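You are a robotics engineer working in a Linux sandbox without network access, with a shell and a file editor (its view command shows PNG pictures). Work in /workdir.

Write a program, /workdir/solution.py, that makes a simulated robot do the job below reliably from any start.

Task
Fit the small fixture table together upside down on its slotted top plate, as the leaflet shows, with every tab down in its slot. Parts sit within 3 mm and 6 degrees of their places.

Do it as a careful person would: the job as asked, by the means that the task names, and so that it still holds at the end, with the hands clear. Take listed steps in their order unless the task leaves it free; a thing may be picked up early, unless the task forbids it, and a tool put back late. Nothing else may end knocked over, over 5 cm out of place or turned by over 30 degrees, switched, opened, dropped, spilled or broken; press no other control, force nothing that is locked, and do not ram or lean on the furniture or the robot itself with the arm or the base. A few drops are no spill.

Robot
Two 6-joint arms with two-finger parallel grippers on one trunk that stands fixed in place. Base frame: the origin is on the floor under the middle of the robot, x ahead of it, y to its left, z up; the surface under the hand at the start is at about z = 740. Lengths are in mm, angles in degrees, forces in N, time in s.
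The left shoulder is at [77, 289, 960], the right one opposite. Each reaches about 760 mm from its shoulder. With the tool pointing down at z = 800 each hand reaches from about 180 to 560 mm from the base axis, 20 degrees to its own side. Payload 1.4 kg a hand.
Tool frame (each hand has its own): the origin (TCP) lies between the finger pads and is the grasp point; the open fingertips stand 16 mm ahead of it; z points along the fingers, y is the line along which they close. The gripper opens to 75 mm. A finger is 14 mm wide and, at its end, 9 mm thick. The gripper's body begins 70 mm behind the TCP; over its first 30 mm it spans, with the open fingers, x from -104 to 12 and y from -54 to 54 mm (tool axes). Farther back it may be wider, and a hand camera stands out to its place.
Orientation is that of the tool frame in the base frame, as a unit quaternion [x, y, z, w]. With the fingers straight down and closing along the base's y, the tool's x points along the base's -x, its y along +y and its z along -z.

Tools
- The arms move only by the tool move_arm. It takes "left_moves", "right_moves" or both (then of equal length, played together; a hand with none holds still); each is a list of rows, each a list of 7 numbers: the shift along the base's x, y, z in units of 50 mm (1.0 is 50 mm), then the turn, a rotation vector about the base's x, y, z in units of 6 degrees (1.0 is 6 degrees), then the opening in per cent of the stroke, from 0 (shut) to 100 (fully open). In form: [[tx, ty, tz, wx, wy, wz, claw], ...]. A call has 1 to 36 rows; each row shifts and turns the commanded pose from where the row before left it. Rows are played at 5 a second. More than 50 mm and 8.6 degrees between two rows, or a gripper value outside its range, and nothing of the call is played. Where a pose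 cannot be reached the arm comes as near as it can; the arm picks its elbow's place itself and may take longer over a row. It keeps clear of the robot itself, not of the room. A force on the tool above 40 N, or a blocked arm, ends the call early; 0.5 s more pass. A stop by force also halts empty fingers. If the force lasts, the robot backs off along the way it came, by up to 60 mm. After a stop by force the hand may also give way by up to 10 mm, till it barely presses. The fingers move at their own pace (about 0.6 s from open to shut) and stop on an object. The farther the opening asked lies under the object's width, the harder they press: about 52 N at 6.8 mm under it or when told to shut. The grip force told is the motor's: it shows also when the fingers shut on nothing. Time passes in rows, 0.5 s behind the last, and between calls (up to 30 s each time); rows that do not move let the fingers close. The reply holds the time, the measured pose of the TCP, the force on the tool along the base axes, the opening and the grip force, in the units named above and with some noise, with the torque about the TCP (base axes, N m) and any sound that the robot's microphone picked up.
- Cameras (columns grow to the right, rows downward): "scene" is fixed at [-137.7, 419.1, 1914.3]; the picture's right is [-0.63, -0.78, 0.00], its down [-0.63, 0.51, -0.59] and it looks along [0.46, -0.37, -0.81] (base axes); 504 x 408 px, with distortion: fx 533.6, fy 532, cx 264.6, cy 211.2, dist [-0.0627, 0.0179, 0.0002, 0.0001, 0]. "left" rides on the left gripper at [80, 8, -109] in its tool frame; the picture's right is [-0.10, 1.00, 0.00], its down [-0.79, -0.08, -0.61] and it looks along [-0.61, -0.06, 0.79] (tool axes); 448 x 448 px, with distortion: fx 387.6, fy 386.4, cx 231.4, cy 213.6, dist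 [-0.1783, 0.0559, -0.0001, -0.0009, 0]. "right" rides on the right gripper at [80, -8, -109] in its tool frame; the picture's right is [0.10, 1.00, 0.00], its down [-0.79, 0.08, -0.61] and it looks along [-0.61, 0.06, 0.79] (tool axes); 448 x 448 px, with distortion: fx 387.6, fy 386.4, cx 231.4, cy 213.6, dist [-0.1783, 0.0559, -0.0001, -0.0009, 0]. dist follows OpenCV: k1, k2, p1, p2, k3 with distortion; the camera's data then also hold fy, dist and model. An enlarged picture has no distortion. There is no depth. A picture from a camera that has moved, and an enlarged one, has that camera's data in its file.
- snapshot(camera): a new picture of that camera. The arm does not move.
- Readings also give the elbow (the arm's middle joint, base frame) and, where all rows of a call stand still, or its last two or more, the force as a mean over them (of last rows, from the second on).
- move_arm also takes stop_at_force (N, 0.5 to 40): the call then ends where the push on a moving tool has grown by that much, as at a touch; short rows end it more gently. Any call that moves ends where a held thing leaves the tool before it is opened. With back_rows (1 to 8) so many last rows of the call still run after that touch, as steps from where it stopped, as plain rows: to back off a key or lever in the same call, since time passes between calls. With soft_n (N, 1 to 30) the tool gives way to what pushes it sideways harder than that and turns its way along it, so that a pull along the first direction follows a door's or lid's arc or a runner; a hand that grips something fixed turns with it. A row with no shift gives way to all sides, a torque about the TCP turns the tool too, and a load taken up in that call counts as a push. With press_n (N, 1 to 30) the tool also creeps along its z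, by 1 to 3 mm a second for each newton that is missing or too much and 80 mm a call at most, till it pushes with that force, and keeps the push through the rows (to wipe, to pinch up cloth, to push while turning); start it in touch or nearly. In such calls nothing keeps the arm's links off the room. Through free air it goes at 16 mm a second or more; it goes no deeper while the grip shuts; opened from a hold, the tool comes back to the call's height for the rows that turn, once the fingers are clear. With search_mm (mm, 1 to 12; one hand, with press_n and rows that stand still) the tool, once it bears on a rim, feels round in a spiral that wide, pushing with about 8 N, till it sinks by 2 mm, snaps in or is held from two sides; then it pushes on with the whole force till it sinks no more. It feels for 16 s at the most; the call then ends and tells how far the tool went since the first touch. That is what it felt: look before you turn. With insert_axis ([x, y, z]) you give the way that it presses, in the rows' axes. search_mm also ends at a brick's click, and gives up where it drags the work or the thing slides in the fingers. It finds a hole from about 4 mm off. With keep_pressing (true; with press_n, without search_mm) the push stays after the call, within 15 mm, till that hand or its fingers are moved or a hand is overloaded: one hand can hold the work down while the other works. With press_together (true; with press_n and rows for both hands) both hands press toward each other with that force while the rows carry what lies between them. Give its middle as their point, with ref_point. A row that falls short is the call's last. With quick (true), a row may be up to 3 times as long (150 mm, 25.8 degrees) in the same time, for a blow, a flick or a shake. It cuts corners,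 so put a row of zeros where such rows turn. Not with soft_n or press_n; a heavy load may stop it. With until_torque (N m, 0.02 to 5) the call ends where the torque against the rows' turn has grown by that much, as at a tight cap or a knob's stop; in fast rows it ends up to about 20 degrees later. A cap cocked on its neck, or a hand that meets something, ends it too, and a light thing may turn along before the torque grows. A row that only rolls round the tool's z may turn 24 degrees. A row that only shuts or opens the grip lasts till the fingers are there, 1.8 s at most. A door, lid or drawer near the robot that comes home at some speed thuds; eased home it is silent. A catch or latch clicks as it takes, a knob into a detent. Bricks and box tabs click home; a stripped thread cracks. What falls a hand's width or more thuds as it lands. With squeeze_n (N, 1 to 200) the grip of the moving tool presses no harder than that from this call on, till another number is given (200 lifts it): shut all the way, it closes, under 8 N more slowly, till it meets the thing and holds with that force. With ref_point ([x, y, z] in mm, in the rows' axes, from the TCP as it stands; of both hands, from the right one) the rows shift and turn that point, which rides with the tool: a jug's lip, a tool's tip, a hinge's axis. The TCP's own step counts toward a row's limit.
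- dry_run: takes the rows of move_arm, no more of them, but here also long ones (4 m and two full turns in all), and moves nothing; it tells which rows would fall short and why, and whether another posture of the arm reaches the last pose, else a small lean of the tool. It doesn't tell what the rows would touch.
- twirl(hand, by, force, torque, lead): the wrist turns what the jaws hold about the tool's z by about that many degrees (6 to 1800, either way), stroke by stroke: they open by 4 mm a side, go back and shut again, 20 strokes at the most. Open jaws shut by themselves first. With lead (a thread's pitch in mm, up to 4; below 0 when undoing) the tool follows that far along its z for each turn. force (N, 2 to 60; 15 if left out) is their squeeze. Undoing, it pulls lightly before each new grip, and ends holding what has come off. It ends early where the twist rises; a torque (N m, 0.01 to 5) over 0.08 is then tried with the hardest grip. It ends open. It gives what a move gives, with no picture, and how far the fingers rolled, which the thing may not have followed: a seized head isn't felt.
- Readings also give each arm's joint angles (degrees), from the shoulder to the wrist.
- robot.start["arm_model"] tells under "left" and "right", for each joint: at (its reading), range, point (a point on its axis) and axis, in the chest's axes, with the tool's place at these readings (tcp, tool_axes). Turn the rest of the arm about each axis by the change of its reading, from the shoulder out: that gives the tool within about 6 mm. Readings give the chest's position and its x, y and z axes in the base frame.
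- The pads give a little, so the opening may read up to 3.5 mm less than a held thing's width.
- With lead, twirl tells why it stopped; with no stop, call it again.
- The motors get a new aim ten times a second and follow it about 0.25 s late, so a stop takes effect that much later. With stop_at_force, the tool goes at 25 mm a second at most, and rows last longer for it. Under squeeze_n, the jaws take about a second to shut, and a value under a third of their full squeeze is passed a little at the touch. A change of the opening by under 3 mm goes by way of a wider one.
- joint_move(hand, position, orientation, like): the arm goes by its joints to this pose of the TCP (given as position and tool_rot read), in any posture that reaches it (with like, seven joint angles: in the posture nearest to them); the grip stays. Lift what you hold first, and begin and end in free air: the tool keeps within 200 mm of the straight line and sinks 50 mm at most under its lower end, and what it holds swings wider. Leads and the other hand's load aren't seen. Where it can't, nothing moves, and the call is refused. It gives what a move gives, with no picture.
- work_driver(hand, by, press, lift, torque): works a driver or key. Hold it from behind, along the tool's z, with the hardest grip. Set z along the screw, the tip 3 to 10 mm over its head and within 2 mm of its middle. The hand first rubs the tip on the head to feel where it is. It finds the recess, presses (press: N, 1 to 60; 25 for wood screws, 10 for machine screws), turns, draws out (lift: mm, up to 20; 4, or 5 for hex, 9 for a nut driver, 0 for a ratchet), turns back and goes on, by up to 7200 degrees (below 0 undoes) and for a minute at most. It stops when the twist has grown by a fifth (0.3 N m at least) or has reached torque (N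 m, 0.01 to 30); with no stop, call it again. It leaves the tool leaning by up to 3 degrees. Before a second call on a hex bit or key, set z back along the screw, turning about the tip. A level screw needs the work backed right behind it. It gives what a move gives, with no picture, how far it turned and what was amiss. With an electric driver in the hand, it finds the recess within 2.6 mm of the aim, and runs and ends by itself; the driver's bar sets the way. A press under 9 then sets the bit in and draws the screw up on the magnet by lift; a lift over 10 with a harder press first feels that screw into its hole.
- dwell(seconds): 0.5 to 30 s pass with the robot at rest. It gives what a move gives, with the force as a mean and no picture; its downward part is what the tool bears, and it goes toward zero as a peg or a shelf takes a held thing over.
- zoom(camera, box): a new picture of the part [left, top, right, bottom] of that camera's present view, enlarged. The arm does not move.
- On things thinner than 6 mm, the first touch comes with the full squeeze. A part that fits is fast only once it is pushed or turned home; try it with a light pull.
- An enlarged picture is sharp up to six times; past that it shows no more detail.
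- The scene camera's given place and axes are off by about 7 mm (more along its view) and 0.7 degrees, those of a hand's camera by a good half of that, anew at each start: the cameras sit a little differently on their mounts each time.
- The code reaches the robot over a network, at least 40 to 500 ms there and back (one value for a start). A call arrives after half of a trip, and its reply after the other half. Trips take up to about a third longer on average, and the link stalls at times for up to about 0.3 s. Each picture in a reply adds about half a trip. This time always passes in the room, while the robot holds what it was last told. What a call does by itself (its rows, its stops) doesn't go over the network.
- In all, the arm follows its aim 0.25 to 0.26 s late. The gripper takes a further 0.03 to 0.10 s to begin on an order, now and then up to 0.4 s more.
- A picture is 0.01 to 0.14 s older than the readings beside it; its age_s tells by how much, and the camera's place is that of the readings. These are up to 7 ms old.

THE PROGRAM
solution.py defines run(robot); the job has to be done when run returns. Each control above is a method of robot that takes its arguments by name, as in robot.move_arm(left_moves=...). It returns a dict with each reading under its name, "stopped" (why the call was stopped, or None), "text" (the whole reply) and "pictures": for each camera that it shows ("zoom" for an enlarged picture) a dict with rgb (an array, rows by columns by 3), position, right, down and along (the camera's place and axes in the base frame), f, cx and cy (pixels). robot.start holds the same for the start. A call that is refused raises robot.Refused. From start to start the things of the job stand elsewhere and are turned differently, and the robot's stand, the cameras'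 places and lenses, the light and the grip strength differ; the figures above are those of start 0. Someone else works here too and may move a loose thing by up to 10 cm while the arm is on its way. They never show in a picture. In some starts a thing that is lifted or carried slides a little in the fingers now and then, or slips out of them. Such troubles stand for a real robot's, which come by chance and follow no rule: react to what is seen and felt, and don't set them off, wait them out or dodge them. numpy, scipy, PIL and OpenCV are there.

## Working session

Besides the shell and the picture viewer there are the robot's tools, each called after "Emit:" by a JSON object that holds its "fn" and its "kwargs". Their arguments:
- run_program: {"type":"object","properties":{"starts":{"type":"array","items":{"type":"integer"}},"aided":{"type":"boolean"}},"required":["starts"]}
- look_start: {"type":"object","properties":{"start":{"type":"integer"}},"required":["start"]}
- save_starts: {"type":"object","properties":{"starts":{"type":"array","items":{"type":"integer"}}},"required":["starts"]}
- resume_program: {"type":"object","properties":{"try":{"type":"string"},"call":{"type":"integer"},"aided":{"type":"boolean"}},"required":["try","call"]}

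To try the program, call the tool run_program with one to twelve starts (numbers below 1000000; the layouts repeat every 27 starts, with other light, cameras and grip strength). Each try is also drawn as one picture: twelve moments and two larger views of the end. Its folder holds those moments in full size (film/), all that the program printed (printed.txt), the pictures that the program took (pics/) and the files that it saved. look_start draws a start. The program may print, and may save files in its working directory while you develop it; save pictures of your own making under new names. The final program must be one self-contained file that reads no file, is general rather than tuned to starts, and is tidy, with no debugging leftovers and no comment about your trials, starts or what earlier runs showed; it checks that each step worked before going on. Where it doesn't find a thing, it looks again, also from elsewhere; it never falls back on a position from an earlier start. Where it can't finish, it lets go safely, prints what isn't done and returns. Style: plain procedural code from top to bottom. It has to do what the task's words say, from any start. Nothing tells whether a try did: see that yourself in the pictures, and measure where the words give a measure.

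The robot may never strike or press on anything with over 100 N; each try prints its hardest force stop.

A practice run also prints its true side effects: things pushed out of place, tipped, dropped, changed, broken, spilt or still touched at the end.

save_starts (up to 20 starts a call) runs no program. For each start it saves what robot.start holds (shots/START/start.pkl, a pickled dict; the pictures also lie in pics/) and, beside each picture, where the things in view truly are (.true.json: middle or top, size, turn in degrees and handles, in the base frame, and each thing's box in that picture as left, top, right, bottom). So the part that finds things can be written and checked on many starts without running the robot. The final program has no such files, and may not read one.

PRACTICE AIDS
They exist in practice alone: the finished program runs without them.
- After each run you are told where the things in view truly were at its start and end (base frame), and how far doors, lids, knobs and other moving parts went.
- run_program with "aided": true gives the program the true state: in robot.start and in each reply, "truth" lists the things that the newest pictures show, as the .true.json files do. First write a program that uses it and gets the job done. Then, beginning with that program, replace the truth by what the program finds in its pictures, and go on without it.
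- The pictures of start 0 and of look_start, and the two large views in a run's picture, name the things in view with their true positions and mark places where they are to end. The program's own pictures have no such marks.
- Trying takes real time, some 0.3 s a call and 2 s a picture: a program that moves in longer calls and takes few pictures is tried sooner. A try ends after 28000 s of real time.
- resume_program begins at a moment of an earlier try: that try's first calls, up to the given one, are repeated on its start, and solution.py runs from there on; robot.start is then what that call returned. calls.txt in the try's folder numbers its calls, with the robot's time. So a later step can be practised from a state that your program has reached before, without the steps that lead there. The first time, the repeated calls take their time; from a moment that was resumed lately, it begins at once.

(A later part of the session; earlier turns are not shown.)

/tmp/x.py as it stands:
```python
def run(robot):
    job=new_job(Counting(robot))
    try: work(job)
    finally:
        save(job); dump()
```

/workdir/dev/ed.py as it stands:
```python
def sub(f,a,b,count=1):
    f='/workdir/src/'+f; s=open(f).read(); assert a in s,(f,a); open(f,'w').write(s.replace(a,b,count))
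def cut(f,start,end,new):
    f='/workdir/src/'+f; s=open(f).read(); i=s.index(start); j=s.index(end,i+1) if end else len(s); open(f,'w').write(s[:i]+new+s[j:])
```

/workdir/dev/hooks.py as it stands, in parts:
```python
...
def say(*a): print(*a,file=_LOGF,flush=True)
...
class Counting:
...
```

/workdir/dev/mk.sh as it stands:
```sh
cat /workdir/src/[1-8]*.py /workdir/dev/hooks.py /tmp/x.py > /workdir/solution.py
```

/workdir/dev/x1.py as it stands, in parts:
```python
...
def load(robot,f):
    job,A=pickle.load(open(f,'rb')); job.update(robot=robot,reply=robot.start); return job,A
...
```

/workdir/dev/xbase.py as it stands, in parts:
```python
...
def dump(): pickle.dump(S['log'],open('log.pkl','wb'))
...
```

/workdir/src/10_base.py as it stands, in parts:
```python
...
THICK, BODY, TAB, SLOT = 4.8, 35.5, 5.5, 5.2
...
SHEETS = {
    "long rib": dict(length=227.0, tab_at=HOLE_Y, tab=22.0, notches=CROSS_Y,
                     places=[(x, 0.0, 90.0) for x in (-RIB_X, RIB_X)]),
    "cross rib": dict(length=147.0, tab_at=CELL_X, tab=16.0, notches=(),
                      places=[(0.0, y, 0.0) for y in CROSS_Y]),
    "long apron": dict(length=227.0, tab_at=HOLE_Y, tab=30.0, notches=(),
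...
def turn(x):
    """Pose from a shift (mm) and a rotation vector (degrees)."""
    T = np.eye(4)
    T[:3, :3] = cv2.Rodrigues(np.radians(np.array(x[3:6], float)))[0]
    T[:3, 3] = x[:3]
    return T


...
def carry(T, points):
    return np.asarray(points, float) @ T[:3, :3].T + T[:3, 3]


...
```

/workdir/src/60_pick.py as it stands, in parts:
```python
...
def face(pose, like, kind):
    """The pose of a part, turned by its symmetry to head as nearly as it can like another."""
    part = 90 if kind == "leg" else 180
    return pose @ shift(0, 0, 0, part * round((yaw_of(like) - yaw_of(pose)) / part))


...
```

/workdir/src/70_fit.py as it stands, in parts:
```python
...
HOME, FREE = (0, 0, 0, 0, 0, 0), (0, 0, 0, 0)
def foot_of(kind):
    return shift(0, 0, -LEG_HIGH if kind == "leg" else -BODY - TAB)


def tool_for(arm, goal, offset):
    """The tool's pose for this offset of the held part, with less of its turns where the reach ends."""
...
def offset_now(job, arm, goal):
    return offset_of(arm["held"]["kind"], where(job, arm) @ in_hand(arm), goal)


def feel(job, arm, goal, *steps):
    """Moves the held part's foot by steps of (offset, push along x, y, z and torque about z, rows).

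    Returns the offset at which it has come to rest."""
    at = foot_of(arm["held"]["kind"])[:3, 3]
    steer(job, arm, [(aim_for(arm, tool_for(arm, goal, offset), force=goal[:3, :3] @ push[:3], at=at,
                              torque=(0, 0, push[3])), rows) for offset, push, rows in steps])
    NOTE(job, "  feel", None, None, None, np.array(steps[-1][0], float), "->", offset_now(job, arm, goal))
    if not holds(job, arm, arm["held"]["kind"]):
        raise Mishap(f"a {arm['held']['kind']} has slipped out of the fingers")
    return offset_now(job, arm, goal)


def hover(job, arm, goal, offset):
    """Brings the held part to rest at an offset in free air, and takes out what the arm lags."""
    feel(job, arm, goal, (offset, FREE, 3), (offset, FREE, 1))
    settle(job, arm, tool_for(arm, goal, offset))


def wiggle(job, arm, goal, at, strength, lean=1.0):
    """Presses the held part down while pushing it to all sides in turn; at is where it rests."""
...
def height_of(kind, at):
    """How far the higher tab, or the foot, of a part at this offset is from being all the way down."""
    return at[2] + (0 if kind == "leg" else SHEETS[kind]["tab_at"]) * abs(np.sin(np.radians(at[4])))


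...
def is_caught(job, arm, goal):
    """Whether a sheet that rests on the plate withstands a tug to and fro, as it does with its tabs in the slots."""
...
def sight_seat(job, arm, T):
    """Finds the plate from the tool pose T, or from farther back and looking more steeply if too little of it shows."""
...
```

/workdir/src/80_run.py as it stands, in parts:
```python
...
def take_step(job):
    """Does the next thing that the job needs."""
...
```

```bash
cd /workdir; cp -r src old/src_039; cat > /tmp/e.py <<'E'
exec(open('/workdir/dev/ed.py').read())
sub('70_fit.py','''def feel(job, arm, goal, *steps):
    """Moves the held part's foot by steps of (offset, push along x, y, z and torque about z, rows).

    Returns the offset at which it has come to rest."""
    at = foot_of(arm["held"]["kind"])[:3, 3]
''','''def feel(job, arm, goal, *steps, on=0.0):
    """Moves the held part's foot by steps of (offset, push along x, y, z and torque about z, rows).

    The push acts on a point this far along the foot. Returns the offset at which the foot has come to rest."""
    at = carry(foot_of(arm["held"]["kind"]), (on, 0, 0))
''')
E
python /tmp/e.py
cat > dev/x_ins.py <<'E'
def slide_new(job, arm, goal, attempt):
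    kind = arm["held"]["kind"]
    sheet, end = SHEETS[kind], (1, -1, -1, 1)[attempt % 4]
    pitch, corner = end * (2.8 if kind.startswith("long") else 3.5), end * (sheet["tab_at"] + sheet["tab"] / 2)
    z = TAB + corner * np.sin(np.radians(pitch))
    if kind == "long rib":
        way = np.sign(goal[:2, 1] @ (goal[:2, 3] - arm["points"][0][:2])) * (-1) ** attempt
        lean = -3 * way
        start = np.array([-5 * end, -3.5 * way, z, lean, pitch, 0])
        hover(job, arm, goal, start + [0, 0, 10, 0, 0, 0])
        at = feel(job, arm, goal, (start + [0, 0, 10, 0, 0, 0], FREE, 1), (start, FREE, 3), (start, (0, 0, -3, 0), 3), on=corner)
        x, y = np.clip(start[:2] - at[:2], -3, 3)
        y, side = y + 3 * way, 0.5 * way
        at = feel(job, arm, goal, ((x - 5 * end, y + way, at[2], lean, pitch, 0), (0, side, -3, 0), 7), on=corner)
    else:
        way = np.sign(goal[:2, 1] @ (goal[:2, 3] - job["plate"][:2, 3]))
        lean, y, side = -2.5 * way, 0, -1.0 * way
        start = np.array([-5 * end, 0, z, lean, pitch, 0])
        hover(job, arm, goal, start + [0, 6 * way, 13, 0, 0, 0])
        at = feel(job, arm, goal, (start + [0, 0, 11, 0, 0, 0], (0, side, 0, 0), 4), (start, (0, side, 0, 0), 3), (start, (0, side, -3, 0), 3), on=0.7*corner)
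        x = np.clip(start[0] - at[0], -3, 3)
    if at[2] > 26:
        return
    at = feel(job, arm, goal, ((x + 2.5 * end, y, at[2] - 1, 0.7 * lean, pitch, 0), (1.4 * end, side, -4, 0), 7), on=0.7*corner)
    if abs(at[1]) > 5:
        return
    at = feel(job, arm, goal, ((0, 0, at[2] - 2, 0, 0.5 * pitch, 0), (0, 0, -4, 0), 3))
    for push in (-way, way):
        if height_of(kind, at) > 2 or push == -way:
            z = at[2] - 2
            at = feel(job, arm, goal, ((0, 0, z, 0, 0, 0), (0, 0, -4, 0), 2), ((0, 0, z, 0, 0, 0), (0, 2 * push, -4, 0), 5), on=-0.8*corner)
    at = feel(job, arm, goal, ((0, 0, at[2] - 2, 0, 0, 0), (0, 0, -5, 0), 4))
    for strength in (2.0,):
        if 2 < height_of(kind, at) < 5:
            at = wiggle(job, arm, goal, at, strength, 2)

class Done(Exception): pass
def fit_in(job, arm, seat, goal):
    kind = arm["held"]["kind"]
    outside = 6 * np.sign(goal[:2, 1] @ (goal[:2, 3] - job["plate"][:2, 3])) * kind.endswith("apron")
    above = (0, outside, BODY + 20, 0, 0, 0)
    sight_seat(job, arm, tool_for(arm, goal, above))
    goal = face(job["plate"] @ seat, goal, kind); base=arm['held']['seen'].copy(); rng=np.random.default_rng(SEED); res={}
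    for k in range(N):
        eh=rng.normal(size=6)*[1.5,0,1.2,0,.8,0]; eg=rng.normal(size=6)*[.7,1,.5,.4,0,.4]
        for name,f in VARIANTS:
            say('=====',k,name,eh.round(1),eg.round(1))
            arm['held']['seen']=base@turn(eh); G=goal@turn(eg); t=job['reply']['t']
            feel(job, arm, G, (above, FREE, 1)); f(job,arm,G,k)
            arm['held']['seen']=base; at=offset_now(job,arm,goal)
            res.setdefault(name,[]).append('%.1f'%height_of(kind,at)); say('RESULT',name,at.round(1),'%.0f s'%(job['reply']['t']-t))
            RES.update(res)
            at = at * [1, 1, 1, 0, 0, 0]
            feel(job, arm, goal, (at, FREE, 2), (at + [0, 0, 12, 0, 0, 0], FREE, 3), (above, FREE, 5), (above, FREE, 1))
    raise Done()
RES={}
def run(robot):
    job=load(Counting(robot),STATE)
    try: take_step(job)
    except (Done,Mishap) as e: print(e)
    finally:
        for n,r in RES.items(): print(n,*r)
        dump()
E
(cat dev/x_ins.py; echo "STATE='/workdir/runs/039_start113/states/81.pkl'; N=8; SEED=1; VARIANTS=[('new',slide_new),('old',slide_into_slots)]") > /tmp/x.py; sh dev/mk.sh
```

```text
(no output)
```

Emit:
{"fn": "resume_program", "kwargs": {"try": "039_start113", "call": 81}}

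```text
start 113: the program ran to its end; ended at 557 s after 164 calls; force stops 0; side effects: ft rib1 is still touched; picture: runs/040_start113/film.png
truly, at the start (base frame, mm): long rib middle [404.0, 357.0, 767.0], turned 0.0 degrees; long rib middle [404.0, 311.0, 767.0], turned 0.0 degrees; cross rib middle [444.0, -75.0, 767.0], turned 0.0 degrees; cross rib middle [444.0, -115.0, 767.0], turned 0.0 degrees; cross rib middle [444.0, -155.0, 767.0], turned 0.0 degrees; cross rib middle [444.0, -195.0, 767.0], turned 0.0 degrees; long apron middle [404.0, 449.0, 767.0], turned 0.0 degrees; long apron middle [404.0, 403.0, 767.0], turned 0.0 degrees; short apron middle [444.0, -235.0, 767.0], turned 0.0 degrees; short apron middle [444.0, -275.0, 767.0], turned 0.0 degrees; square leg middle [245.0, -306.0, 785.0], turned 52.0 degrees; square leg middle [552.0, 99.0, 785.0], turned -91.0 degrees; square leg middle [360.0, -425.0, 785.0], turned 119.0 degrees; square leg middle [239.0, -73.0, 785.0], turned 59.0 degrees; drive roll middle [309.0, -525.0, 746.0], turned -90.0 degrees; slotted top plate middle [389.0, 110.0, 743.0], turned -90.0 degrees
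truly, at the end (base frame, mm): long rib middle [428.0, 110.0, 761.0], turned -90.0 degrees; long rib middle [347.0, 108.0, 811.0], turned -90.0 degrees; cross rib middle [444.0, -75.0, 767.0], turned 0.0 degrees; cross rib middle [444.0, -115.0, 767.0], turned 0.0 degrees; cross rib middle [444.0, -155.0, 767.0], turned 0.0 degrees; cross rib middle [444.0, -195.0, 767.0], turned 0.0 degrees; long apron middle [404.0, 449.0, 767.0], turned 0.0 degrees; long apron middle [404.0, 403.0, 767.0], turned 0.0 degrees; short apron middle [444.0, -235.0, 767.0], turned 0.0 degrees; short apron middle [444.0, -275.0, 767.0], turned 0.0 degrees; square leg middle [245.0, -306.0, 785.0], turned 52.0 degrees; square leg middle [552.0, 99.0, 785.0], turned -91.0 degrees; square leg middle [360.0, -425.0, 785.0], turned 119.0 degrees; square leg middle [239.0, -73.0, 785.0], turned 59.0 degrees; slotted top plate middle [389.0, 110.0, 743.0], turned -90.0 degrees; drive roll middle [309.0, -525.0, 746.0], turned -90.0 degrees

new 2.0 7.7 4.9 5.2 5.1 4.9 5.4 0.5
old 1.7 4.5 5.3 -0.1 5.0 5.2 5.5 -1.4
```

```bash
cd /workdir; grep -v "55.5" runs/040_start113/log.txt | cut -c1-110 | head -120
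```

```text
---- call 0
 186.2 MOVE  long rib left (20, 0.0) [423.1 288.6] [359.2  91.9] seat 
 191.9 inspect #0 long rib 0.95 [1.  1.5 0.  0.  0.  0.6] [ 0.5  0.2  0.8 -0.  -0.  -0.2]
 198.2 above  [ 0.5  1.6  2.6 -0.  -0.4  0.2]
 200.3 grasp  [ 0.6  0.8  0.2  0.1 -0.1 -0.1] 4.5
 200.3 held #1 0.85 104 [ 0.   0.1  0.1 -0.  -0.  -0.1]
 208.3 held #2 0.93 114 [ 0.  -0.1  0.   0.  -0.   0.2]
 208.3 plate #2 0.84 173 [-1.6 -2.9 -0.2 -0.1 -0.1 -0.2] [0.1 0.2 0.1]
===== 0 new [ 0.5  0.   0.4 -0.   0.7  0. ] [-0.4  0.6  0.2  0.1  0.   0.2]
 211.2   feel  [-5.  -3.5 18.6 -3.   2.8  0. ] -> [-5.4 -9.1 17.6 -3.7  2.9 -0. ]
 213.5   feel  [-5.  -3.5  8.6 -3.   2.8  0. ] -> [-4.8 -2.6  9.7 -2.9  3.1 -0.1]
 215.7   feel  [-5.2  3.1  9.7 -3.   2.8  0. ] -> [-3.8  1.8  6.1 -3.1  3.1 -0.2]
 217.8   feel  [ 2.3  2.1  5.1 -2.1  2.8  0. ] -> [-0.6 -0.3  5.3 -3.2  2.7 -0.3]
 219.2   feel  [0.  0.  3.3 0.  1.4 0. ] -> [-1.6 -0.3  1.7 -0.9  1.5 -0.2]
 221.4   feel  [ 0.   0.  -0.3  0.   0.   0. ] -> [-2.8 -0.3  1.8 -0.2  0.9 -0.1]
 223.6   feel  [ 0.   0.  -0.2  0.   0.   0. ] -> [-1.9  1.3  2.2  0.2  0.6 -0.2]
 225.1   feel  [0.  0.  0.2 0.  0.  0. ] -> [-2.8  0.2  1.7  0.1  0.9 -0.2]
 229.2   feel  [0. 0. 0. 0. 0. 0.] -> [-1.2 -0.1  1.6  0.5  0.  -0.4]
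RESULT new [-1.6  0.6  1.4  0.7 -0.7 -0.2] 21 s
===== 0 old [ 0.5  0.   0.4 -0.   0.7  0. ] [-0.4  0.6  0.2  0.1  0.   0.2]
 234.7   feel  [-3.5 -3.5 19.  -3.5  2.2  0. ] -> [-3.9 -4.9 18.2 -3.3  2.3 -0.1]
 236.8   feel  [-3.5 -3.5  7.  -3.5  2.2  0. ] -> [-2.9 -2.4  9.7 -3.2  2.3 -0.3]
 240.2   feel  [ 1.9  1.9  3.  -2.4  2.2  0. ] -> [ 0.  -0.5  4.6 -3.9  1.7 -0.3]
 243.6   feel  [ 0.   0.   1.   2.1 -0.5  0. ] -> [-1.8 -1.   1.4  1.8  0.3  0.3]
 245.1   feel  [0. 0. 0. 0. 0. 0.] -> [-2.2 -0.   1.7  0.2  0.7  0.1]
 248.9   feel  [0. 0. 0. 0. 0. 0.] -> [-0.7 -0.5  1.4 -0.1  0.2 -0.3]
RESULT old [-1.1  0.2  1.2 -0.  -0.6 -0.1] 17 s
===== 1 new [-1.1 -0.  -0.6  0.   0.  -0. ] [-0.5 -0.3  0.  -0.1  0.   0.4]
 254.6   feel  [ 5.   3.5 18.6  3.  -2.8  0. ] -> [ 4.6  6.7 18.3  3.2 -2.8  0.1]
 256.9   feel  [ 5.   3.5  8.6  3.  -2.8  0. ] -> [ 4.9  3.9  8.3  3.3 -2.8 -0.2]
 259.1   feel  [ 5.1 -4.4  8.3  3.  -2.8  0. ] -> [ 5.1  1.7  8.3  4.  -2.8  0.1]
 261.2   feel  [-2.4 -3.4  7.3  2.1 -2.8  0. ] -> [-0.3  0.2  7.5  3.3 -2.5 -0.3]
 262.7   feel  [ 0.   0.   5.5  0.  -1.4  0. ] -> [ 1.3 -0.4  6.3  0.6 -1.  -0.3]
 264.9   feel  [0.  0.  4.3 0.  0.  0. ] -> [ 2.6 12.6  6.2  2.4 -0.5  0.2]
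 267.1   feel  [0.  0.  4.2 0.  0.  0. ] -> [ 1.9  6.   5.7  1.1 -0.3 -0.5]
 268.7   feel  [0.  0.  3.7 0.  0.  0. ] -> [ 2.8  8.3  6.5  1.5 -0.7 -0.1]
RESULT new [ 3.3  8.   7.   1.3 -0.7  0.3] 17 s
===== 1 old [-1.1 -0.  -0.6  0.   0.  -0. ] [-0.5 -0.3  0.  -0.1  0.   0.4]
 274.3   feel  [ 3.5  3.5 19.   3.5 -2.2  0. ] -> [ 3.8  4.7 19.1  3.5 -2.2 -0. ]
 276.4   feel  [ 3.5  3.5  7.   3.5 -2.2  0. ] -> [ 1.  -0.4  7.2  2.8 -1.8  0.3]
 279.8   feel  [-0.   0.   3.   2.4 -2.2  0. ] -> [-1.4  0.7  6.5  3.3 -0.9  0.2]
 282.9   feel  [ 0.   0.   1.  -2.1  0.5  0. ] -> [ 5.9  5.9  6.  -0.9 -0.7  1.1]
 285.3   feel  [0.  0.  1.  2.1 0.  0. ] -> [ 5.9  3.3  6.2  2.6 -0.8 -1. ]
 286.8   feel  [0. 0. 0. 0. 0. 0.] -> [ 5.6  3.9  5.8  1.3 -0.6 -0.4]
 290.8   feel  [0. 0. 0. 0. 0. 0.] -> [ 4.5  5.2  5.8  1.7 -0.9 -0.4]
 294.6   feel  [0. 0. 0. 0. 0. 0.] -> [-0.3  2.9  3.8  1.1 -0.1 -0.2]
RESULT old [ 0.3  2.6  4.4  1.  -0.1  0.2] 23 s
===== 2 new [-4.1 -0.  -0.2 -0.   0.2  0. ] [ 1.5 -1.1 -0.2  0.8  0.   0.3]
 300.2   feel  [ 5.  -3.5 18.6 -3.  -2.8  0. ] -> [ 5.4 -5.5 18.8 -2.9 -2.8 -0. ]
 302.4   feel  [ 5.  -3.5  8.6 -3.  -2.8  0. ] -> [ 5.5 -2.3  7.1 -2.7 -2.9  0.1]
 304.6   feel  [ 4.5  2.8  7.1 -3.  -2.8  0. ] -> [ 5.8  1.4  6.4 -3.1 -2.7  0.1]
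 306.8   feel  [-3.   1.8  5.4 -2.1 -2.8  0. ] -> [-0.3  2.7  6.6 -2.1 -3.1 -0.3]
 308.2   feel  [ 0.   0.   4.6  0.  -1.4  0. ] -> [ 1.4  1.8  5.6 -0.  -2.   0.1]
 310.4   feel  [0.  0.  3.6 0.  0.  0. ] -> [-1.1  0.4  4.1 -0.   0.1 -0.4]
 312.6   feel  [0.  0.  2.1 0.  0.  0. ] -> [-0.3 13.3  4.1  2.6  0.   0.5]
 314.1   feel  [0.  0.  2.1 0.  0.  0. ] -> [ 1.7 11.4  4.5  2.3 -0.1 -0. ]
 318.0   feel  [0. 0. 0. 0. 0. 0.] -> [-1.3  4.2  4.6  1.2 -0.1 -0.2]
RESULT new [ 4.3  3.6  4.7  2.  -0.3  0. ] 20 s
===== 2 old [-4.1 -0.  -0.2 -0.   0.2  0. ] [ 1.5 -1.1 -0.2  0.8  0.   0.3]
 323.6   feel  [ 3.5 -3.5 19.  -3.5 -2.2  0. ] -> [ 2.2 -5.6 17.9 -3.7 -2.  -0.2]
 325.6   feel  [ 3.5 -3.5  7.  -3.5 -2.2  0. ] -> [ 3.6 -4.   6.1 -3.5 -2.1  0.2]
 329.0   feel  [-2.6  3.5  3.  -2.4 -2.2  0. ] -> [ 0.1  3.7  5.8 -2.6 -2.2  0.5]
 332.2   feel  [0.  0.  1.  2.1 0.5 0. ] -> [ 2.1  1.8  4.4  2.3 -0.4 -0.5]
 334.6   feel  [ 0.   0.   1.  -2.1  0.   0. ] -> [ 2.5  6.4  4.1 -0.8 -0.4  1.3]
 336.1   feel  [0. 0. 0. 0. 0. 0.] -> [ 2.7  5.5  4.7  0.6 -0.6  0.7]
 340.1   feel  [0. 0. 0. 0. 0. 0.] -> [ 0.9  4.4  4.2  0.9 -0.7  0.1]
 343.9   feel  [0. 0. 0. 0. 0. 0.] -> [ 0.5  5.2  4.7  1.1 -0.3 -0.4]
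RESULT old [ 6.1  4.6  4.8  1.9 -0.5 -0.1] 23 s
===== 3 new [-0.8 -0.   0.2  0.  -1.  -0. ] [-0.1 -0.9 -0.   0.   0.  -0.2]
 349.5   feel  [-5.   3.5 18.6  3.   2.8  0. ] -> [-5.1  6.  20.9  3.1  2.3 -0.1]
 351.8   feel  [-5.   3.5  8.6  3.   2.8  0. ] -> [-5.   4.1  9.7  3.   2.6  0.1]
 354.0   feel  [-5.  -4.6  9.7  3.   2.8  0. ] -> [-3.   2.1  9.1  4.1  2.3  0.3]
 356.2   feel  [ 2.5 -3.6  8.1  2.1  2.8  0. ] -> [-1.6  0.9 10.2  3.1  3.1  0.5]
 357.5   feel  [0.  0.  8.2 0.  1.4 0. ] -> [-2.   2.   8.7  0.6  1.7  0.5]
 359.8   feel  [0.  0.  6.7 0.  0.  0. ] -> [-1.2  3.6  6.9  0.7 -0.2 -0.4]
 362.0   feel  [0.  0.  4.9 0.  0.  0. ] -> [ 3.7 -5.9  5.4 -1.4 -1.7  0.6]
 363.5   feel  [0.  0.  3.4 0.  0.  0. ] -> [ 4.4 -2.8  5.  -0.8 -1.4  0.1]
RESULT new [ 4.4 -3.7  4.8 -0.8 -0.4 -0.2] 16 s
===== 3 old [-0.8 -0.   0.2  0.  -1.  -0. ] [-0.1 -0.9 -0.   0.   0.  -0.2]
 369.2   feel  [-3.5  3.5 19.   3.5  2.2  0. ] -> [-2.9  4.5 18.3  3.6  2.1  0. ]
 371.3   feel  [-3.5  3.5  7.   3.5  2.2  0. ] -> [-3.9  1.2  7.1  2.9  2.   0.1]
 374.7   feel  [ 2.9 -0.7  3.   2.4  2.2  0. ] -> [-3.8 -0.5  5.3  2.4  2.6  0.3]
 377.9   feel  [ 0.   0.   1.  -2.1 -0.5  0. ] -> [-4.4  1.3 -0.8 -1.6  0.2 -0.3]
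 379.5   feel  [0. 0. 0. 0. 0. 0.] -> [-4.9  0.9 -1.  -0.5  0.3  0.1]
RESULT old [-4.9  0.  -1.3 -0.5  1.3 -0.1] 13 s
===== 4 new [ 0.9  0.   0.4 -0.   0.6 -0. ] [ 0.6 -1.1  0.5 -0.  -0.  -0.1]
 385.2   feel  [-5.  -3.5 18.6 -3.   2.8  0. ] -> [-7.5 -6.  18.7 -3.2  2.7  0.2]
 387.4   feel  [-5.  -3.5  8.6 -3.   2.8  0. ] -> [-6.1 -3.3  5.6 -2.9  3.3  0. ]
 389.6   feel  [-3.9  3.8  5.6 -3.   2.8  0. ] -> [-5.   0.7  5.8 -3.3  3.6  0.2]
 391.8   feel  [ 3.6  2.8  4.8 -2.1  2.8  0. ] -> [-2.7 -1.   6.4 -3.5  3.5  0.2]
 393.1   feel  [0.  0.  4.4 0.  1.4 0. ] -> [-3.5 -0.5  4.7 -0.7  2.   0.4]
 395.3   feel  [0.  0.  2.7 0.  0.  0. ] -> [-3.9 -1.7  4.4 -0.4  1.3  0.3]
 397.5   feel  [0.  0.  2.4 0.  0.  0. ] -> [-2.2  3.3  4.2  0.6  1.1  0.4]
 399.1   feel  [0.  0.  2.2 0.  0.  0. ] -> [-2.4  2.3  4.3  0.5  1.4  0.2]
RESULT new [-2.3  1.2  4.4  0.5  0.8  0.1] 16 s
===== 4 old [ 0.9  0.   0.4 -0.   0.6 -0. ] [ 0.6 -1.1  0.5 -0.  -0.  -0.1]
 404.8   feel  [-3.5 -3.5 19.  -3.5  2.2  0. ] -> [-2.2 -4.5 18.4 -3.7  2.5 -0.1]
 406.8   feel  [-3.5 -3.5  7.  -3.5  2.2  0. ] -> [-3.5 -4.8  5.4 -3.5  2.5 -0. ]
 410.3   feel  [ 2.5  4.3  3.  -2.4  2.2  0. ] -> [ 5.5 10.8  4.2 -1.5  1.4 -0.1]
 413.5   feel  [ 0.   0.   1.   2.1 -0.5  0. ] -> [ 1.7 10.1  5.8  3.9 -0.5  0.6]
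 415.9   feel  [ 0.   0.   1.  -2.1  0.   0. ] -> [ 2.8  9.6  5.1  0.2  0.1 -1.6]
 417.4   feel  [0. 0. 0. 0. 0. 0.] -> [ 2.7 10.2  5.5  1.5 -0.3 -0.2]
 421.3   feel  [0. 0. 0. 0. 0. 0.] -> [-1.1  5.5  4.   1.1  0.5  0. ]
 425.4   feel  [0. 0. 0. 0. 0. 0.] -> [ 1.5  1.6  4.   0.2 -0.4 -0. ]
RESULT old [ 1.6  0.5  4.1  0.2 -1.  -0.2] 23 s
===== 5 new [ 0.1  0.  -1.2 -0.   0.2 -0. ] [ 0.2  0.8 -0.8  0.1  0.  -0.1]
 431.0   feel  [ 5.   3.5 18.6  3.  -2.8  0. ] -> [ 3.9  5.8 18.7  3.  -2.6 -0.1]
 433.2   feel  [ 5.   3.5  8.6  3.  -2.8  0. ] -> [ 5.1  2.5  5.9  2.8 -2.9 -0.2]
 435.4   feel  [ 4.9 -3.   5.9  3.  -2.8  0. ] -> [ 5.   2.1  6.3  3.6 -3.  -0.1]
 437.6   feel  [-2.6 -2.   5.3  2.1 -2.8  0. ] -> [-1.5  1.4  5.8  3.1 -2.7  0. ]
 438.9   feel  [ 0.   0.   3.8  0.  -1.4  0. ] -> [-0.3  0.9  4.6  0.8 -1.5 -0.4]
 441.2   feel  [0.  0.  2.6 0.  0.  0. ] -> [ 0.9 14.2  4.   2.7 -0.5  0.5]
 443.3   feel  [0. 0. 2. 0. 0. 0.] -> [ 0.8  3.3  4.   0.7 -0.5 -0.3]
 444.9   feel  [0. 0. 2. 0. 0. 0.] -> [ 1.4  4.5  3.7  0.7 -0.5 -0.2]
 448.9   feel  [0. 0. 0. 0. 0. 0.] -> [ 1.3  1.9  4.   0.6 -0.4 -0.3]
RESULT new [ 1.5  2.7  4.4  0.7 -0.6 -0.4] 20 s
===== 5 old [ 0.1  0.  -1.2 -0.   0.2 -0. ] [ 0.2  0.8 -0.8  0.1  0.  -0.1]
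 454.5   feel  [ 3.5  3.5 19.   3.5 -2.2  0. ] -> [ 3.6  4.8 19.   3.6 -2.4  0. ]
 456.5   feel  [ 3.5  3.5  7.   3.5 -2.2  0. ] -> [ 0.9 -0.9  4.6  2.8 -1.9 -0.2]
 459.9   feel  [ 0.1  0.   3.   2.4 -2.2  0. ] -> [-1.1 -0.2  4.1  2.9 -1.1  0.1]
```

```bash
cd /workdir; python - <<'E'
s=open('dev/x_ins.py').read()
i=s.index('class Done')
new='''def slide_new(job, arm, goal, attempt, out=False):
    kind = arm["held"]["kind"]
    sheet, end = SHEETS[kind], (1, -1, -1, 1)[attempt % 4]
    pitch, corner = end * (3.2 if kind.startswith("long") else 3.8), end * (sheet["tab_at"] + sheet["tab"] / 2)
    z = TAB + corner * np.sin(np.radians(pitch))
    if kind == "long rib":
        way = np.sign(goal[:2, 1] @ (goal[:2, 3] - arm["points"][0][:2])) * (-1) ** attempt
        lean, side = -3 * way, 1.2 * way
        start = np.array([-7 * end, -5 * way, z, lean, pitch, 0])
        feel(job, arm, goal, (start + [0, 0, 10, 0, 0, 0], FREE, 5))
        at = feel(job, arm, goal, (start + [0, 0, 10, 0, 0, 0], FREE, 1), (start, FREE, 3), (start, (0, 0, -3, 0), 3), on=corner)
        at = feel(job, arm, goal, ((-7 * end, 2 * way, at[2], lean, pitch, 0), (0, 2.2 * way, -4, 0), 12), on=corner)
    else:
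        way = np.sign(goal[:2, 1] @ (goal[:2, 3] - job["plate"][:2, 3]))
        lean, side = -2.5 * way, -1.5 * way
        start = np.array([-7 * end, 0, z, lean, pitch, 0])
        feel(job, arm, goal, (start + [0, 7 * way, 13, 0, 0, 0], FREE, 5))
        at = feel(job, arm, goal, (start + [0, 0, 11, 0, 0, 0], (0, side, 0, 0), 4), (start, (0, side, 0, 0), 3), (start, (0, side, -4, 0), 3), on=0.5*corner)
        if out: side = 0.8*way
    if at[2] > 26 or abs(at[1]) > 6:
        return
    at = feel(job, arm, goal, ((2 * end, 0, at[2] - 1, lean, pitch, 0), (2.5 * end, side, -4, 0), 10), on=0.7*corner)
    if abs(at[1]) > 6:
        return
    at = feel(job, arm, goal, ((0, 0, at[2] - 2, 0, 0.3 * pitch, 0), (0, 0, -4, 0), 3))
    for push in (-way, way):
        if height_of(kind, at) > 2 or push == -way:
            z = at[2] - 2
            at = feel(job, arm, goal, ((0, 0, z, 0, 0, 0), (0, 0, -4, 0), 2), ((0, 0, z, 0, 0, 0), (0, 2 * push, -4, 0), 5), on=-0.8*corner)
    at = feel(job, arm, goal, ((0, 0, at[2] - 2, 0, 0, 0), (0, 0, -5, 0), 4))
def slide_out(job,arm,goal,attempt): slide_new(job,arm,goal,attempt,True)

class Done(Exception): pass
def fit_in(job, arm, seat, goal):
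    kind = arm["held"]["kind"]
    outside = 6 * np.sign(goal[:2, 1] @ (goal[:2, 3] - job["plate"][:2, 3])) * kind.endswith("apron")
    above = (0, outside, BODY + 20, 0, 0, 0); low=(0,outside,24,0,0,0)
    sight_seat(job, arm, tool_for(arm, goal, above))
    goal = face(job["plate"] @ seat, goal, kind); base=arm['held']['seen'].copy(); rng=np.random.default_rng(SEED); res={}
    for k in range(N):
        eh=rng.normal(size=6)*[1.8,0,1.5,0,.8,0]*(k>0); eg=rng.normal(size=6)*[.7,1,.5,.4,0,.4]*(k>0)
        for name,f in VARIANTS:
            say('=====',k,name,eh.round(1),eg.round(1))
            arm['held']['seen']=base@turn(eh); G=goal@turn(eg); t=job['reply']['t']
            f(job,arm,G,k)
            arm['held']['seen']=base; at=offset_now(job,arm,goal); h=height_of(kind,at)
            ok=abs(at[1])<4 and is_caught(job,arm,goal)
            res.setdefault(name,[]).append('%.1f%s'%(h,'+' if ok else '-')); say('RESULT',name,at.round(1),ok,'%.0f s'%(job['reply']['t']-t))
            RES.update(res)
            at = offset_now(job,arm,goal) * [1, 1, 1, 0, 0, 0]
            feel(job, arm, goal, (at, FREE, 2), (at + [0, 0, 12, 0, 0, 0], FREE, 3), (low, FREE, 3))
    raise Done()
'''
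open('dev/x_ins.py','w').write(new+s[s.index('RES={}'):])
E
(cat dev/x_ins.py; echo "STATE='/workdir/runs/039_start113/states/81.pkl'; N=12; SEED=1; VARIANTS=[('new',slide_new)]") > /tmp/x.py; sh dev/mk.sh
```

```text
(no output)
```

Emit:
{"fn": "resume_program", "kwargs": {"try": "039_start113", "call": 81}}

```text
start 113: the program ran to its end; ended at 481 s after 141 calls; force stops 0; side effects: ft rib1 is still touched; picture: runs/041_start113/film.png
truly, at the start (base frame, mm): long rib middle [404.0, 357.0, 767.0], turned 0.0 degrees; long rib middle [404.0, 311.0, 767.0], turned 0.0 degrees; cross rib middle [444.0, -75.0, 767.0], turned 0.0 degrees; cross rib middle [444.0, -115.0, 767.0], turned 0.0 degrees; cross rib middle [444.0, -155.0, 767.0], turned 0.0 degrees; cross rib middle [444.0, -195.0, 767.0], turned 0.0 degrees; long apron middle [404.0, 449.0, 767.0], turned 0.0 degrees; long apron middle [404.0, 403.0, 767.0], turned 0.0 degrees; short apron middle [444.0, -235.0, 767.0], turned 0.0 degrees; short apron middle [444.0, -275.0, 767.0], turned 0.0 degrees; square leg middle [245.0, -306.0, 785.0], turned 52.0 degrees; square leg middle [552.0, 99.0, 785.0], turned -91.0 degrees; square leg middle [360.0, -425.0, 785.0], turned 119.0 degrees; square leg middle [239.0, -73.0, 785.0], turned 59.0 degrees; drive roll middle [309.0, -525.0, 746.0], turned -90.0 degrees; slotted top plate middle [389.0, 110.0, 743.0], turned -90.0 degrees
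truly, at the end (base frame, mm): long rib middle [428.0, 110.0, 761.0], turned -90.0 degrees; long rib middle [349.0, 111.0, 776.0], turned -90.0 degrees; cross rib middle [444.0, -75.0, 767.0], turned 0.0 degrees; cross rib middle [444.0, -115.0, 767.0], turned 0.0 degrees; cross rib middle [444.0, -155.0, 767.0], turned 0.0 degrees; cross rib middle [444.0, -195.0, 767.0], turned 0.0 degrees; long apron middle [404.0, 449.0, 767.0], turned 0.0 degrees; long apron middle [404.0, 403.0, 767.0], turned 0.0 degrees; short apron middle [444.0, -235.0, 767.0], turned 0.0 degrees; short apron middle [444.0, -275.0, 767.0], turned 0.0 degrees; square leg middle [245.0, -306.0, 785.0], turned 52.0 degrees; square leg middle [552.0, 99.0, 785.0], turned -91.0 degrees; square leg middle [360.0, -425.0, 785.0], turned 119.0 degrees; square leg middle [239.0, -73.0, 785.0], turned 59.0 degrees; slotted top plate middle [389.0, 110.0, 743.0], turned -90.0 degrees; drive roll middle [309.0, -525.0, 746.0], turned -90.0 degrees

new 2.1+ 6.9- 7.0- 2.3+ 1.3+ 1.5+ 1.6+ 1.5+ 7.0+ 1.4+ 2.8+ 2.2+
```

```bash
cd /workdir; cat > dev/ins.py <<'E'
import sys,glob,re
for l in open(glob.glob('/workdir/runs/'+sys.argv[1])[0]+'/log.txt'):
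    if l.startswith('====='): print('\n'+re.sub(r'\s+',' ',l[6:]).strip(),end='\n   '); tug=0
    elif l.startswith('RESULT'): print('\n   =>',re.sub(r'\s+',' ',l[7:]).strip(),end=''); 
    elif 'TUG' in l: print('TUG',l.split()[2],end='')
    elif 'feel' in l and ' 24. ' not in l:
        v=[float(x) for x in l.split('->')[1].strip()[1:-1].split()]; print('(%.1f %.1f %.1f p%.1f)'%(v[0],v[1],v[2],v[4]),end=' ')
E
python dev/ins.py '041*'
```

```text
0 new [ 0. 0. 0. -0. 0. 0.] [-0. 0. 0. 0. 0. 0.]
   (-7.6 -9.0 17.5 p3.5) (-6.8 -5.0 10.4 p3.3) (-6.5 3.0 9.5 p3.4) (0.2 -0.0 7.6 p3.0) (-1.1 -0.2 3.2 p1.3) (-1.8 -1.6 1.3 p0.6) (-2.7 0.4 1.5 p0.6) (0.1 -1.1 1.7 p0.4) (-4.9 1.7 1.8 p0.2) (-2.8 0.9 1.4 p0.0) TUG 5.1
   => new [-2.7 0.4 1.5 0.2 0.6 0.1] True 21 s
1 new [-1.3 -0. -0.7 0. 0. -0. ] [-0.5 -0.3 0. -0.1 0. 0.4]
   (3.8 1.8 14.1 p-2.2) (5.9 4.9 9.0 p-2.8) (4.9 -1.4 8.2 p-2.7) (-1.5 0.7 8.1 p-2.8) (0.9 -0.2 6.9 p-1.3) (1.5 11.0 6.4 p0.1) (1.1 4.3 6.4 p0.1) (0.9 6.0 6.1 p-0.0) 
   => new [ 1.7 5.7 6.8 1. -0. 0.2] False 17 s
2 new [-4.9 -0. -0.3 -0. 0.2 0. ] [ 1.5 -1.1 -0.2 0.8 0. 0.3]
   (5.0 -6.1 18.2 p-2.7) (6.6 -5.9 9.6 p-2.8) (8.4 3.0 9.5 p-3.2) (-1.3 3.4 8.8 p-2.8) (1.2 1.4 7.7 p-1.0) (-1.3 -0.1 6.5 p0.2) (0.1 11.8 6.9 p0.3) (1.8 9.2 6.7 p0.0) 
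   => new [ 8.3 8.6 6.9 2.7 -0.1 0.2] False 17 s
3 new [-0.9 -0. 0.3 0. -1. -0. ] [-0.1 -0.9 -0. 0. 0. -0.2]
   (-6.8 2.9 16.3 p3.3) (-5.7 5.7 11.7 p3.1) (-5.2 0.4 11.1 p2.9) (-0.8 -1.1 9.2 p2.9) (-1.2 -0.0 6.0 p1.4) (-1.0 1.4 3.2 p-0.1) (-1.7 -0.4 2.0 p-0.3) (-1.9 0.8 1.9 p-0.2) (0.0 -1.1 1.4 p0.6) (-5.0 1.8 1.1 p0.5) (-2.6 0.5 1.4 p0.2) TUG 5.0
   => new [-1.8 -0.1 1.6 -0.2 0.8 0.1] True 23 s
4 new [ 1.1 0. 0.5 -0. 0.6 -0. ] [ 0.6 -1.1 0.5 -0. -0. -0.1]
   (-7.1 -7.1 17.6 p2.9) (-7.5 -5.7 9.4 p3.3) (-7.0 4.0 9.0 p3.4) (0.0 0.9 8.0 p3.1) (-2.2 0.7 1.4 p1.4) (-2.3 -0.2 1.5 p0.8) (-2.0 2.3 1.4 p0.6) (-3.1 1.7 1.2 p0.7) (0.1 -0.7 1.4 p0.2) (-4.9 1.7 1.1 p0.1) (-2.0 0.2 1.0 p-0.3) TUG 4.9
   => new [-3.1 0.6 1.2 0.1 0.1 0. ] True 22 s
5 new [ 0.1 0. -1.5 -0. 0.2 -0. ] [ 0.2 0.8 -0.8 0.1 0. -0.1]
   (4.2 2.2 13.3 p-2.4) (6.0 5.7 8.8 p-2.9) (5.5 2.0 8.8 p-2.9) (-4.3 -0.7 7.3 p-2.0) (-1.9 -0.7 0.9 p-0.8) (-1.3 0.3 0.7 p-0.1) (-1.2 -1.0 0.7 p0.0) (0.5 -0.8 1.7 p-0.2) (-4.4 1.8 1.0 p0.1) (-1.2 0.3 1.3 p-0.3) TUG 4.9
   => new [-1.1 -0.1 1.4 -0.3 -0.1 -0.1] True 20 s
6 new [-1.5 0. 0.4 0. -0.3 -0. ] [-0.1 -0.4 0.4 0.1 -0. -0.5]
   (6.1 -7.0 16.8 p-2.9) (6.6 -5.0 9.4 p-3.0) (8.3 2.2 9.0 p-3.1) (-4.6 1.9 5.1 p-2.7) (-2.1 0.0 1.5 p-0.7) (-3.2 -0.7 1.1 p0.1) (-2.3 -0.1 1.4 p-0.0) (0.3 -1.1 1.4 p0.2) (-4.9 1.8 1.0 p0.5) (-1.3 -0.1 1.3 p0.0) TUG 5.2
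   => new [-1.1 -0.5 1.4 -0.5 0.3 -0.3] True 20 s
7 new [ 1.6 0. -1. -0. 0.4 0. ] [ 0.6 0.3 -0. -0.1 0. -0.9]
   (-8.5 3.5 13.7 p3.1) (-6.8 6.2 8.4 p3.1) (-6.7 -0.2 7.5 p2.7) (-0.2 -1.2 4.4 p2.7) (-2.0 0.4 0.1 p0.7) (-1.0 0.8 0.2 p0.4) (-2.4 0.3 0.2 p0.7) (0.0 -1.1 1.2 p0.1) (-5.0 1.7 1.1 p0.1) (-2.0 0.4 1.3 p-0.3) TUG 5.0
   => new [-3.1 0.5 1.2 -0.4 0.4 -0.2] True 20 s
8 new [-0.2 0. -2.1 0. -0.5 0. ] [-0.1 0.7 0.6 0.2 -0. -0.6]
   (-7.1 -6.6 16.3 p2.9) (-6.9 -5.2 8.3 p3.2) (-7.2 2.4 7.2 p3.5) (0.0 -0.5 5.6 p2.7) (-1.2 -0.4 2.9 p1.0) (-1.6 -1.6 3.3 p0.5) (-1.5 1.2 3.7 p0.2) (-1.8 0.4 3.4 p0.4) (0.2 -0.9 3.3 p0.9) (-4.9 1.3 1.4 p0.2) (-1.2 -0.4 1.5 p-0.0) TUG 5.1
   => new [-2. 1.2 6.2 0.1 0.9 -0.8] True 22 s
9 new [ 3.2 -0. -1. 0. -0.2 0. ] [ 0. 0. -0.4 0.2 -0. 0.3]
   (6.3 2.8 12.9 p-2.9) (7.5 6.1 9.2 p-3.4) (8.4 3.0 9.6 p-3.4) (-1.3 0.2 7.6 p-2.6) (1.2 -0.1 1.5 p-1.1) (0.4 1.8 0.8 p-0.4) (1.7 -0.1 0.5 p-0.4) (0.0 -0.6 1.4 p-0.1) (-4.9 1.8 1.2 p0.2) (-1.3 -0.1 1.1 p-0.2) TUG 4.9
   => new [-1.5 0. 1.2 -0.4 -0.3 -0. ] True 20 s
10 new [ 2.7 -0. -3.7 0. 2. -0. ] [-0.9 0.6 -0.4 -0.2 -0. 0.2]
   (7.3 -5.5 14.9 p-2.9) (7.4 -4.5 8.6 p-3.1) (10.0 1.6 8.1 p-3.6) (-1.0 2.0 6.2 p-2.9) (2.0 -0.4 1.0 p-1.0) (-0.0 -1.9 -2.0 p0.3) (1.2 -0.5 -2.0 p0.2) (0.4 -1.1 1.5 p0.1) (-4.8 2.0 1.0 p0.5) (-2.6 0.5 0.9 p0.1) TUG 5.2
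   => new [-1.1 0. 1.2 -0.6 -1.8 -0. ] True 20 s
11 new [-0.7 0. -0.3 -0. -0.3 -0. ] [ 0. -1.1 -0.5 0.6 -0. -0. ]
   (-7.2 3.4 12.8 p3.1) (-5.6 6.7 9.8 p2.7) (-5.8 -1.7 8.2 p2.6) (-1.6 -1.1 5.6 p3.1) (-2.5 0.3 1.2 p1.1) (-2.2 1.6 1.2 p0.6) (-3.0 1.0 1.5 p0.8) (-0.5 -1.1 1.0 p1.0) (-5.2 1.8 0.7 p0.5) (-1.6 -0.1 1.3 p-0.0) TUG 4.7
   => new [-2.4 0.3 1.2 0.5 1.1 0.1] True 20 s
```

```bash
cd /workdir; python - <<'E'
s=open('dev/x_ins.py').read()
s=s.replace("lean, side = -3 * way, 1.2 * way","lean, side = -3 * way, 0.8 * way")
s=s.replace("(2.5 * end, side, -4, 0), 10)","(3.6 * end, side, -4, 0), 12)")
s=s.replace("""    at = feel(job, arm, goal, ((0, 0, at[2] - 2, 0, 0, 0), (0, 0, -5, 0), 4))
""","""    at = feel(job, arm, goal, ((0, 0, at[2] - 2, 0, 0, 0), (0, 0, -5, 0), 4))
    if 2.5 < height_of(kind, at) and abs(at[1]) < 4:
        wiggle(job, arm, goal, at, 2.6, 1.5)
""")
open('dev/x_ins.py','w').write(s)
E
(cat dev/x_ins.py; echo "STATE='/workdir/runs/039_start108/states/229.pkl'; N=7; SEED=2; VARIANTS=[('new',slide_new),('out',slide_out)]") > /tmp/x.py; sh dev/mk.sh
```

```text
(no output)
```

Emit:
{"fn": "resume_program", "kwargs": {"try": "039_start108", "call": 229}}

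```text
start 108: the program ran to its end; ended at 781 s after 148 calls; force stops 0; side effects: ft side0 is still touched; picture: runs/042_start108/film.png
truly, at the start (base frame, mm): long rib middle [504.0, 257.0, 767.0], turned 0.0 degrees; long rib middle [504.0, 211.0, 767.0], turned 0.0 degrees; cross rib middle [544.0, -175.0, 767.0], turned 0.0 degrees; cross rib middle [544.0, -215.0, 767.0], turned 0.0 degrees; cross rib middle [544.0, -255.0, 767.0], turned 0.0 degrees; cross rib middle [544.0, -295.0, 767.0], turned 0.0 degrees; long apron middle [504.0, 349.0, 767.0], turned 0.0 degrees; long apron middle [504.0, 303.0, 767.0], turned 0.0 degrees; short apron middle [544.0, -335.0, 767.0], turned 0.0 degrees; short apron middle [544.0, -375.0, 767.0], turned 0.0 degrees; square leg middle [456.0, -459.0, 785.0], turned -9.0 degrees; square leg middle [593.0, -492.0, 785.0], turned 80.0 degrees; square leg middle [372.0, -153.0, 785.0], turned 42.0 degrees; square leg middle [423.0, -282.0, 785.0], turned -150.0 degrees; drive roll middle [409.0, -625.0, 746.0], turned -90.0 degrees; drive roll middle [409.0, -705.0, 746.0], turned -90.0 degrees
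truly, at the end (base frame, mm): long rib middle [450.0, 10.0, 761.0], turned -90.0 degrees; long rib middle [528.0, 10.0, 761.0], turned -90.0 degrees; cross rib middle [489.0, 36.0, 761.0], turned 0.0 degrees; cross rib middle [489.0, 89.0, 761.0], turned 0.0 degrees; cross rib middle [489.0, -16.0, 761.0], turned 0.0 degrees; cross rib middle [489.0, -69.0, 761.0], turned 0.0 degrees; long apron middle [572.0, 4.0, 781.0], turned -90.0 degrees; long apron middle [504.0, 303.0, 767.0], turned 0.0 degrees; short apron middle [544.0, -335.0, 767.0], turned 0.0 degrees; short apron middle [544.0, -375.0, 767.0], turned 0.0 degrees; square leg middle [593.0, -492.0, 785.0], turned 80.0 degrees; square leg middle [331.0, -269.0, 785.0], turned 2.0 degrees; square leg middle [423.0, -282.0, 785.0], turned -150.0 degrees; slotted top plate middle [489.0, 10.0, 743.0], turned -90.0 degrees; leaflet middle [821.0, 28.0, 873.0], turned -84.0 degrees; welded pipe middle [429.0, 765.0, 760.0], turned -90.0 degrees

new -2.2+ -0.9+ -2.0+ -2.3+ -1.0+ -0.9+ -1.4+
out -2.0+ -0.9+ -2.4+ -1.2+ -1.2+ -0.9+ 6.6-
```

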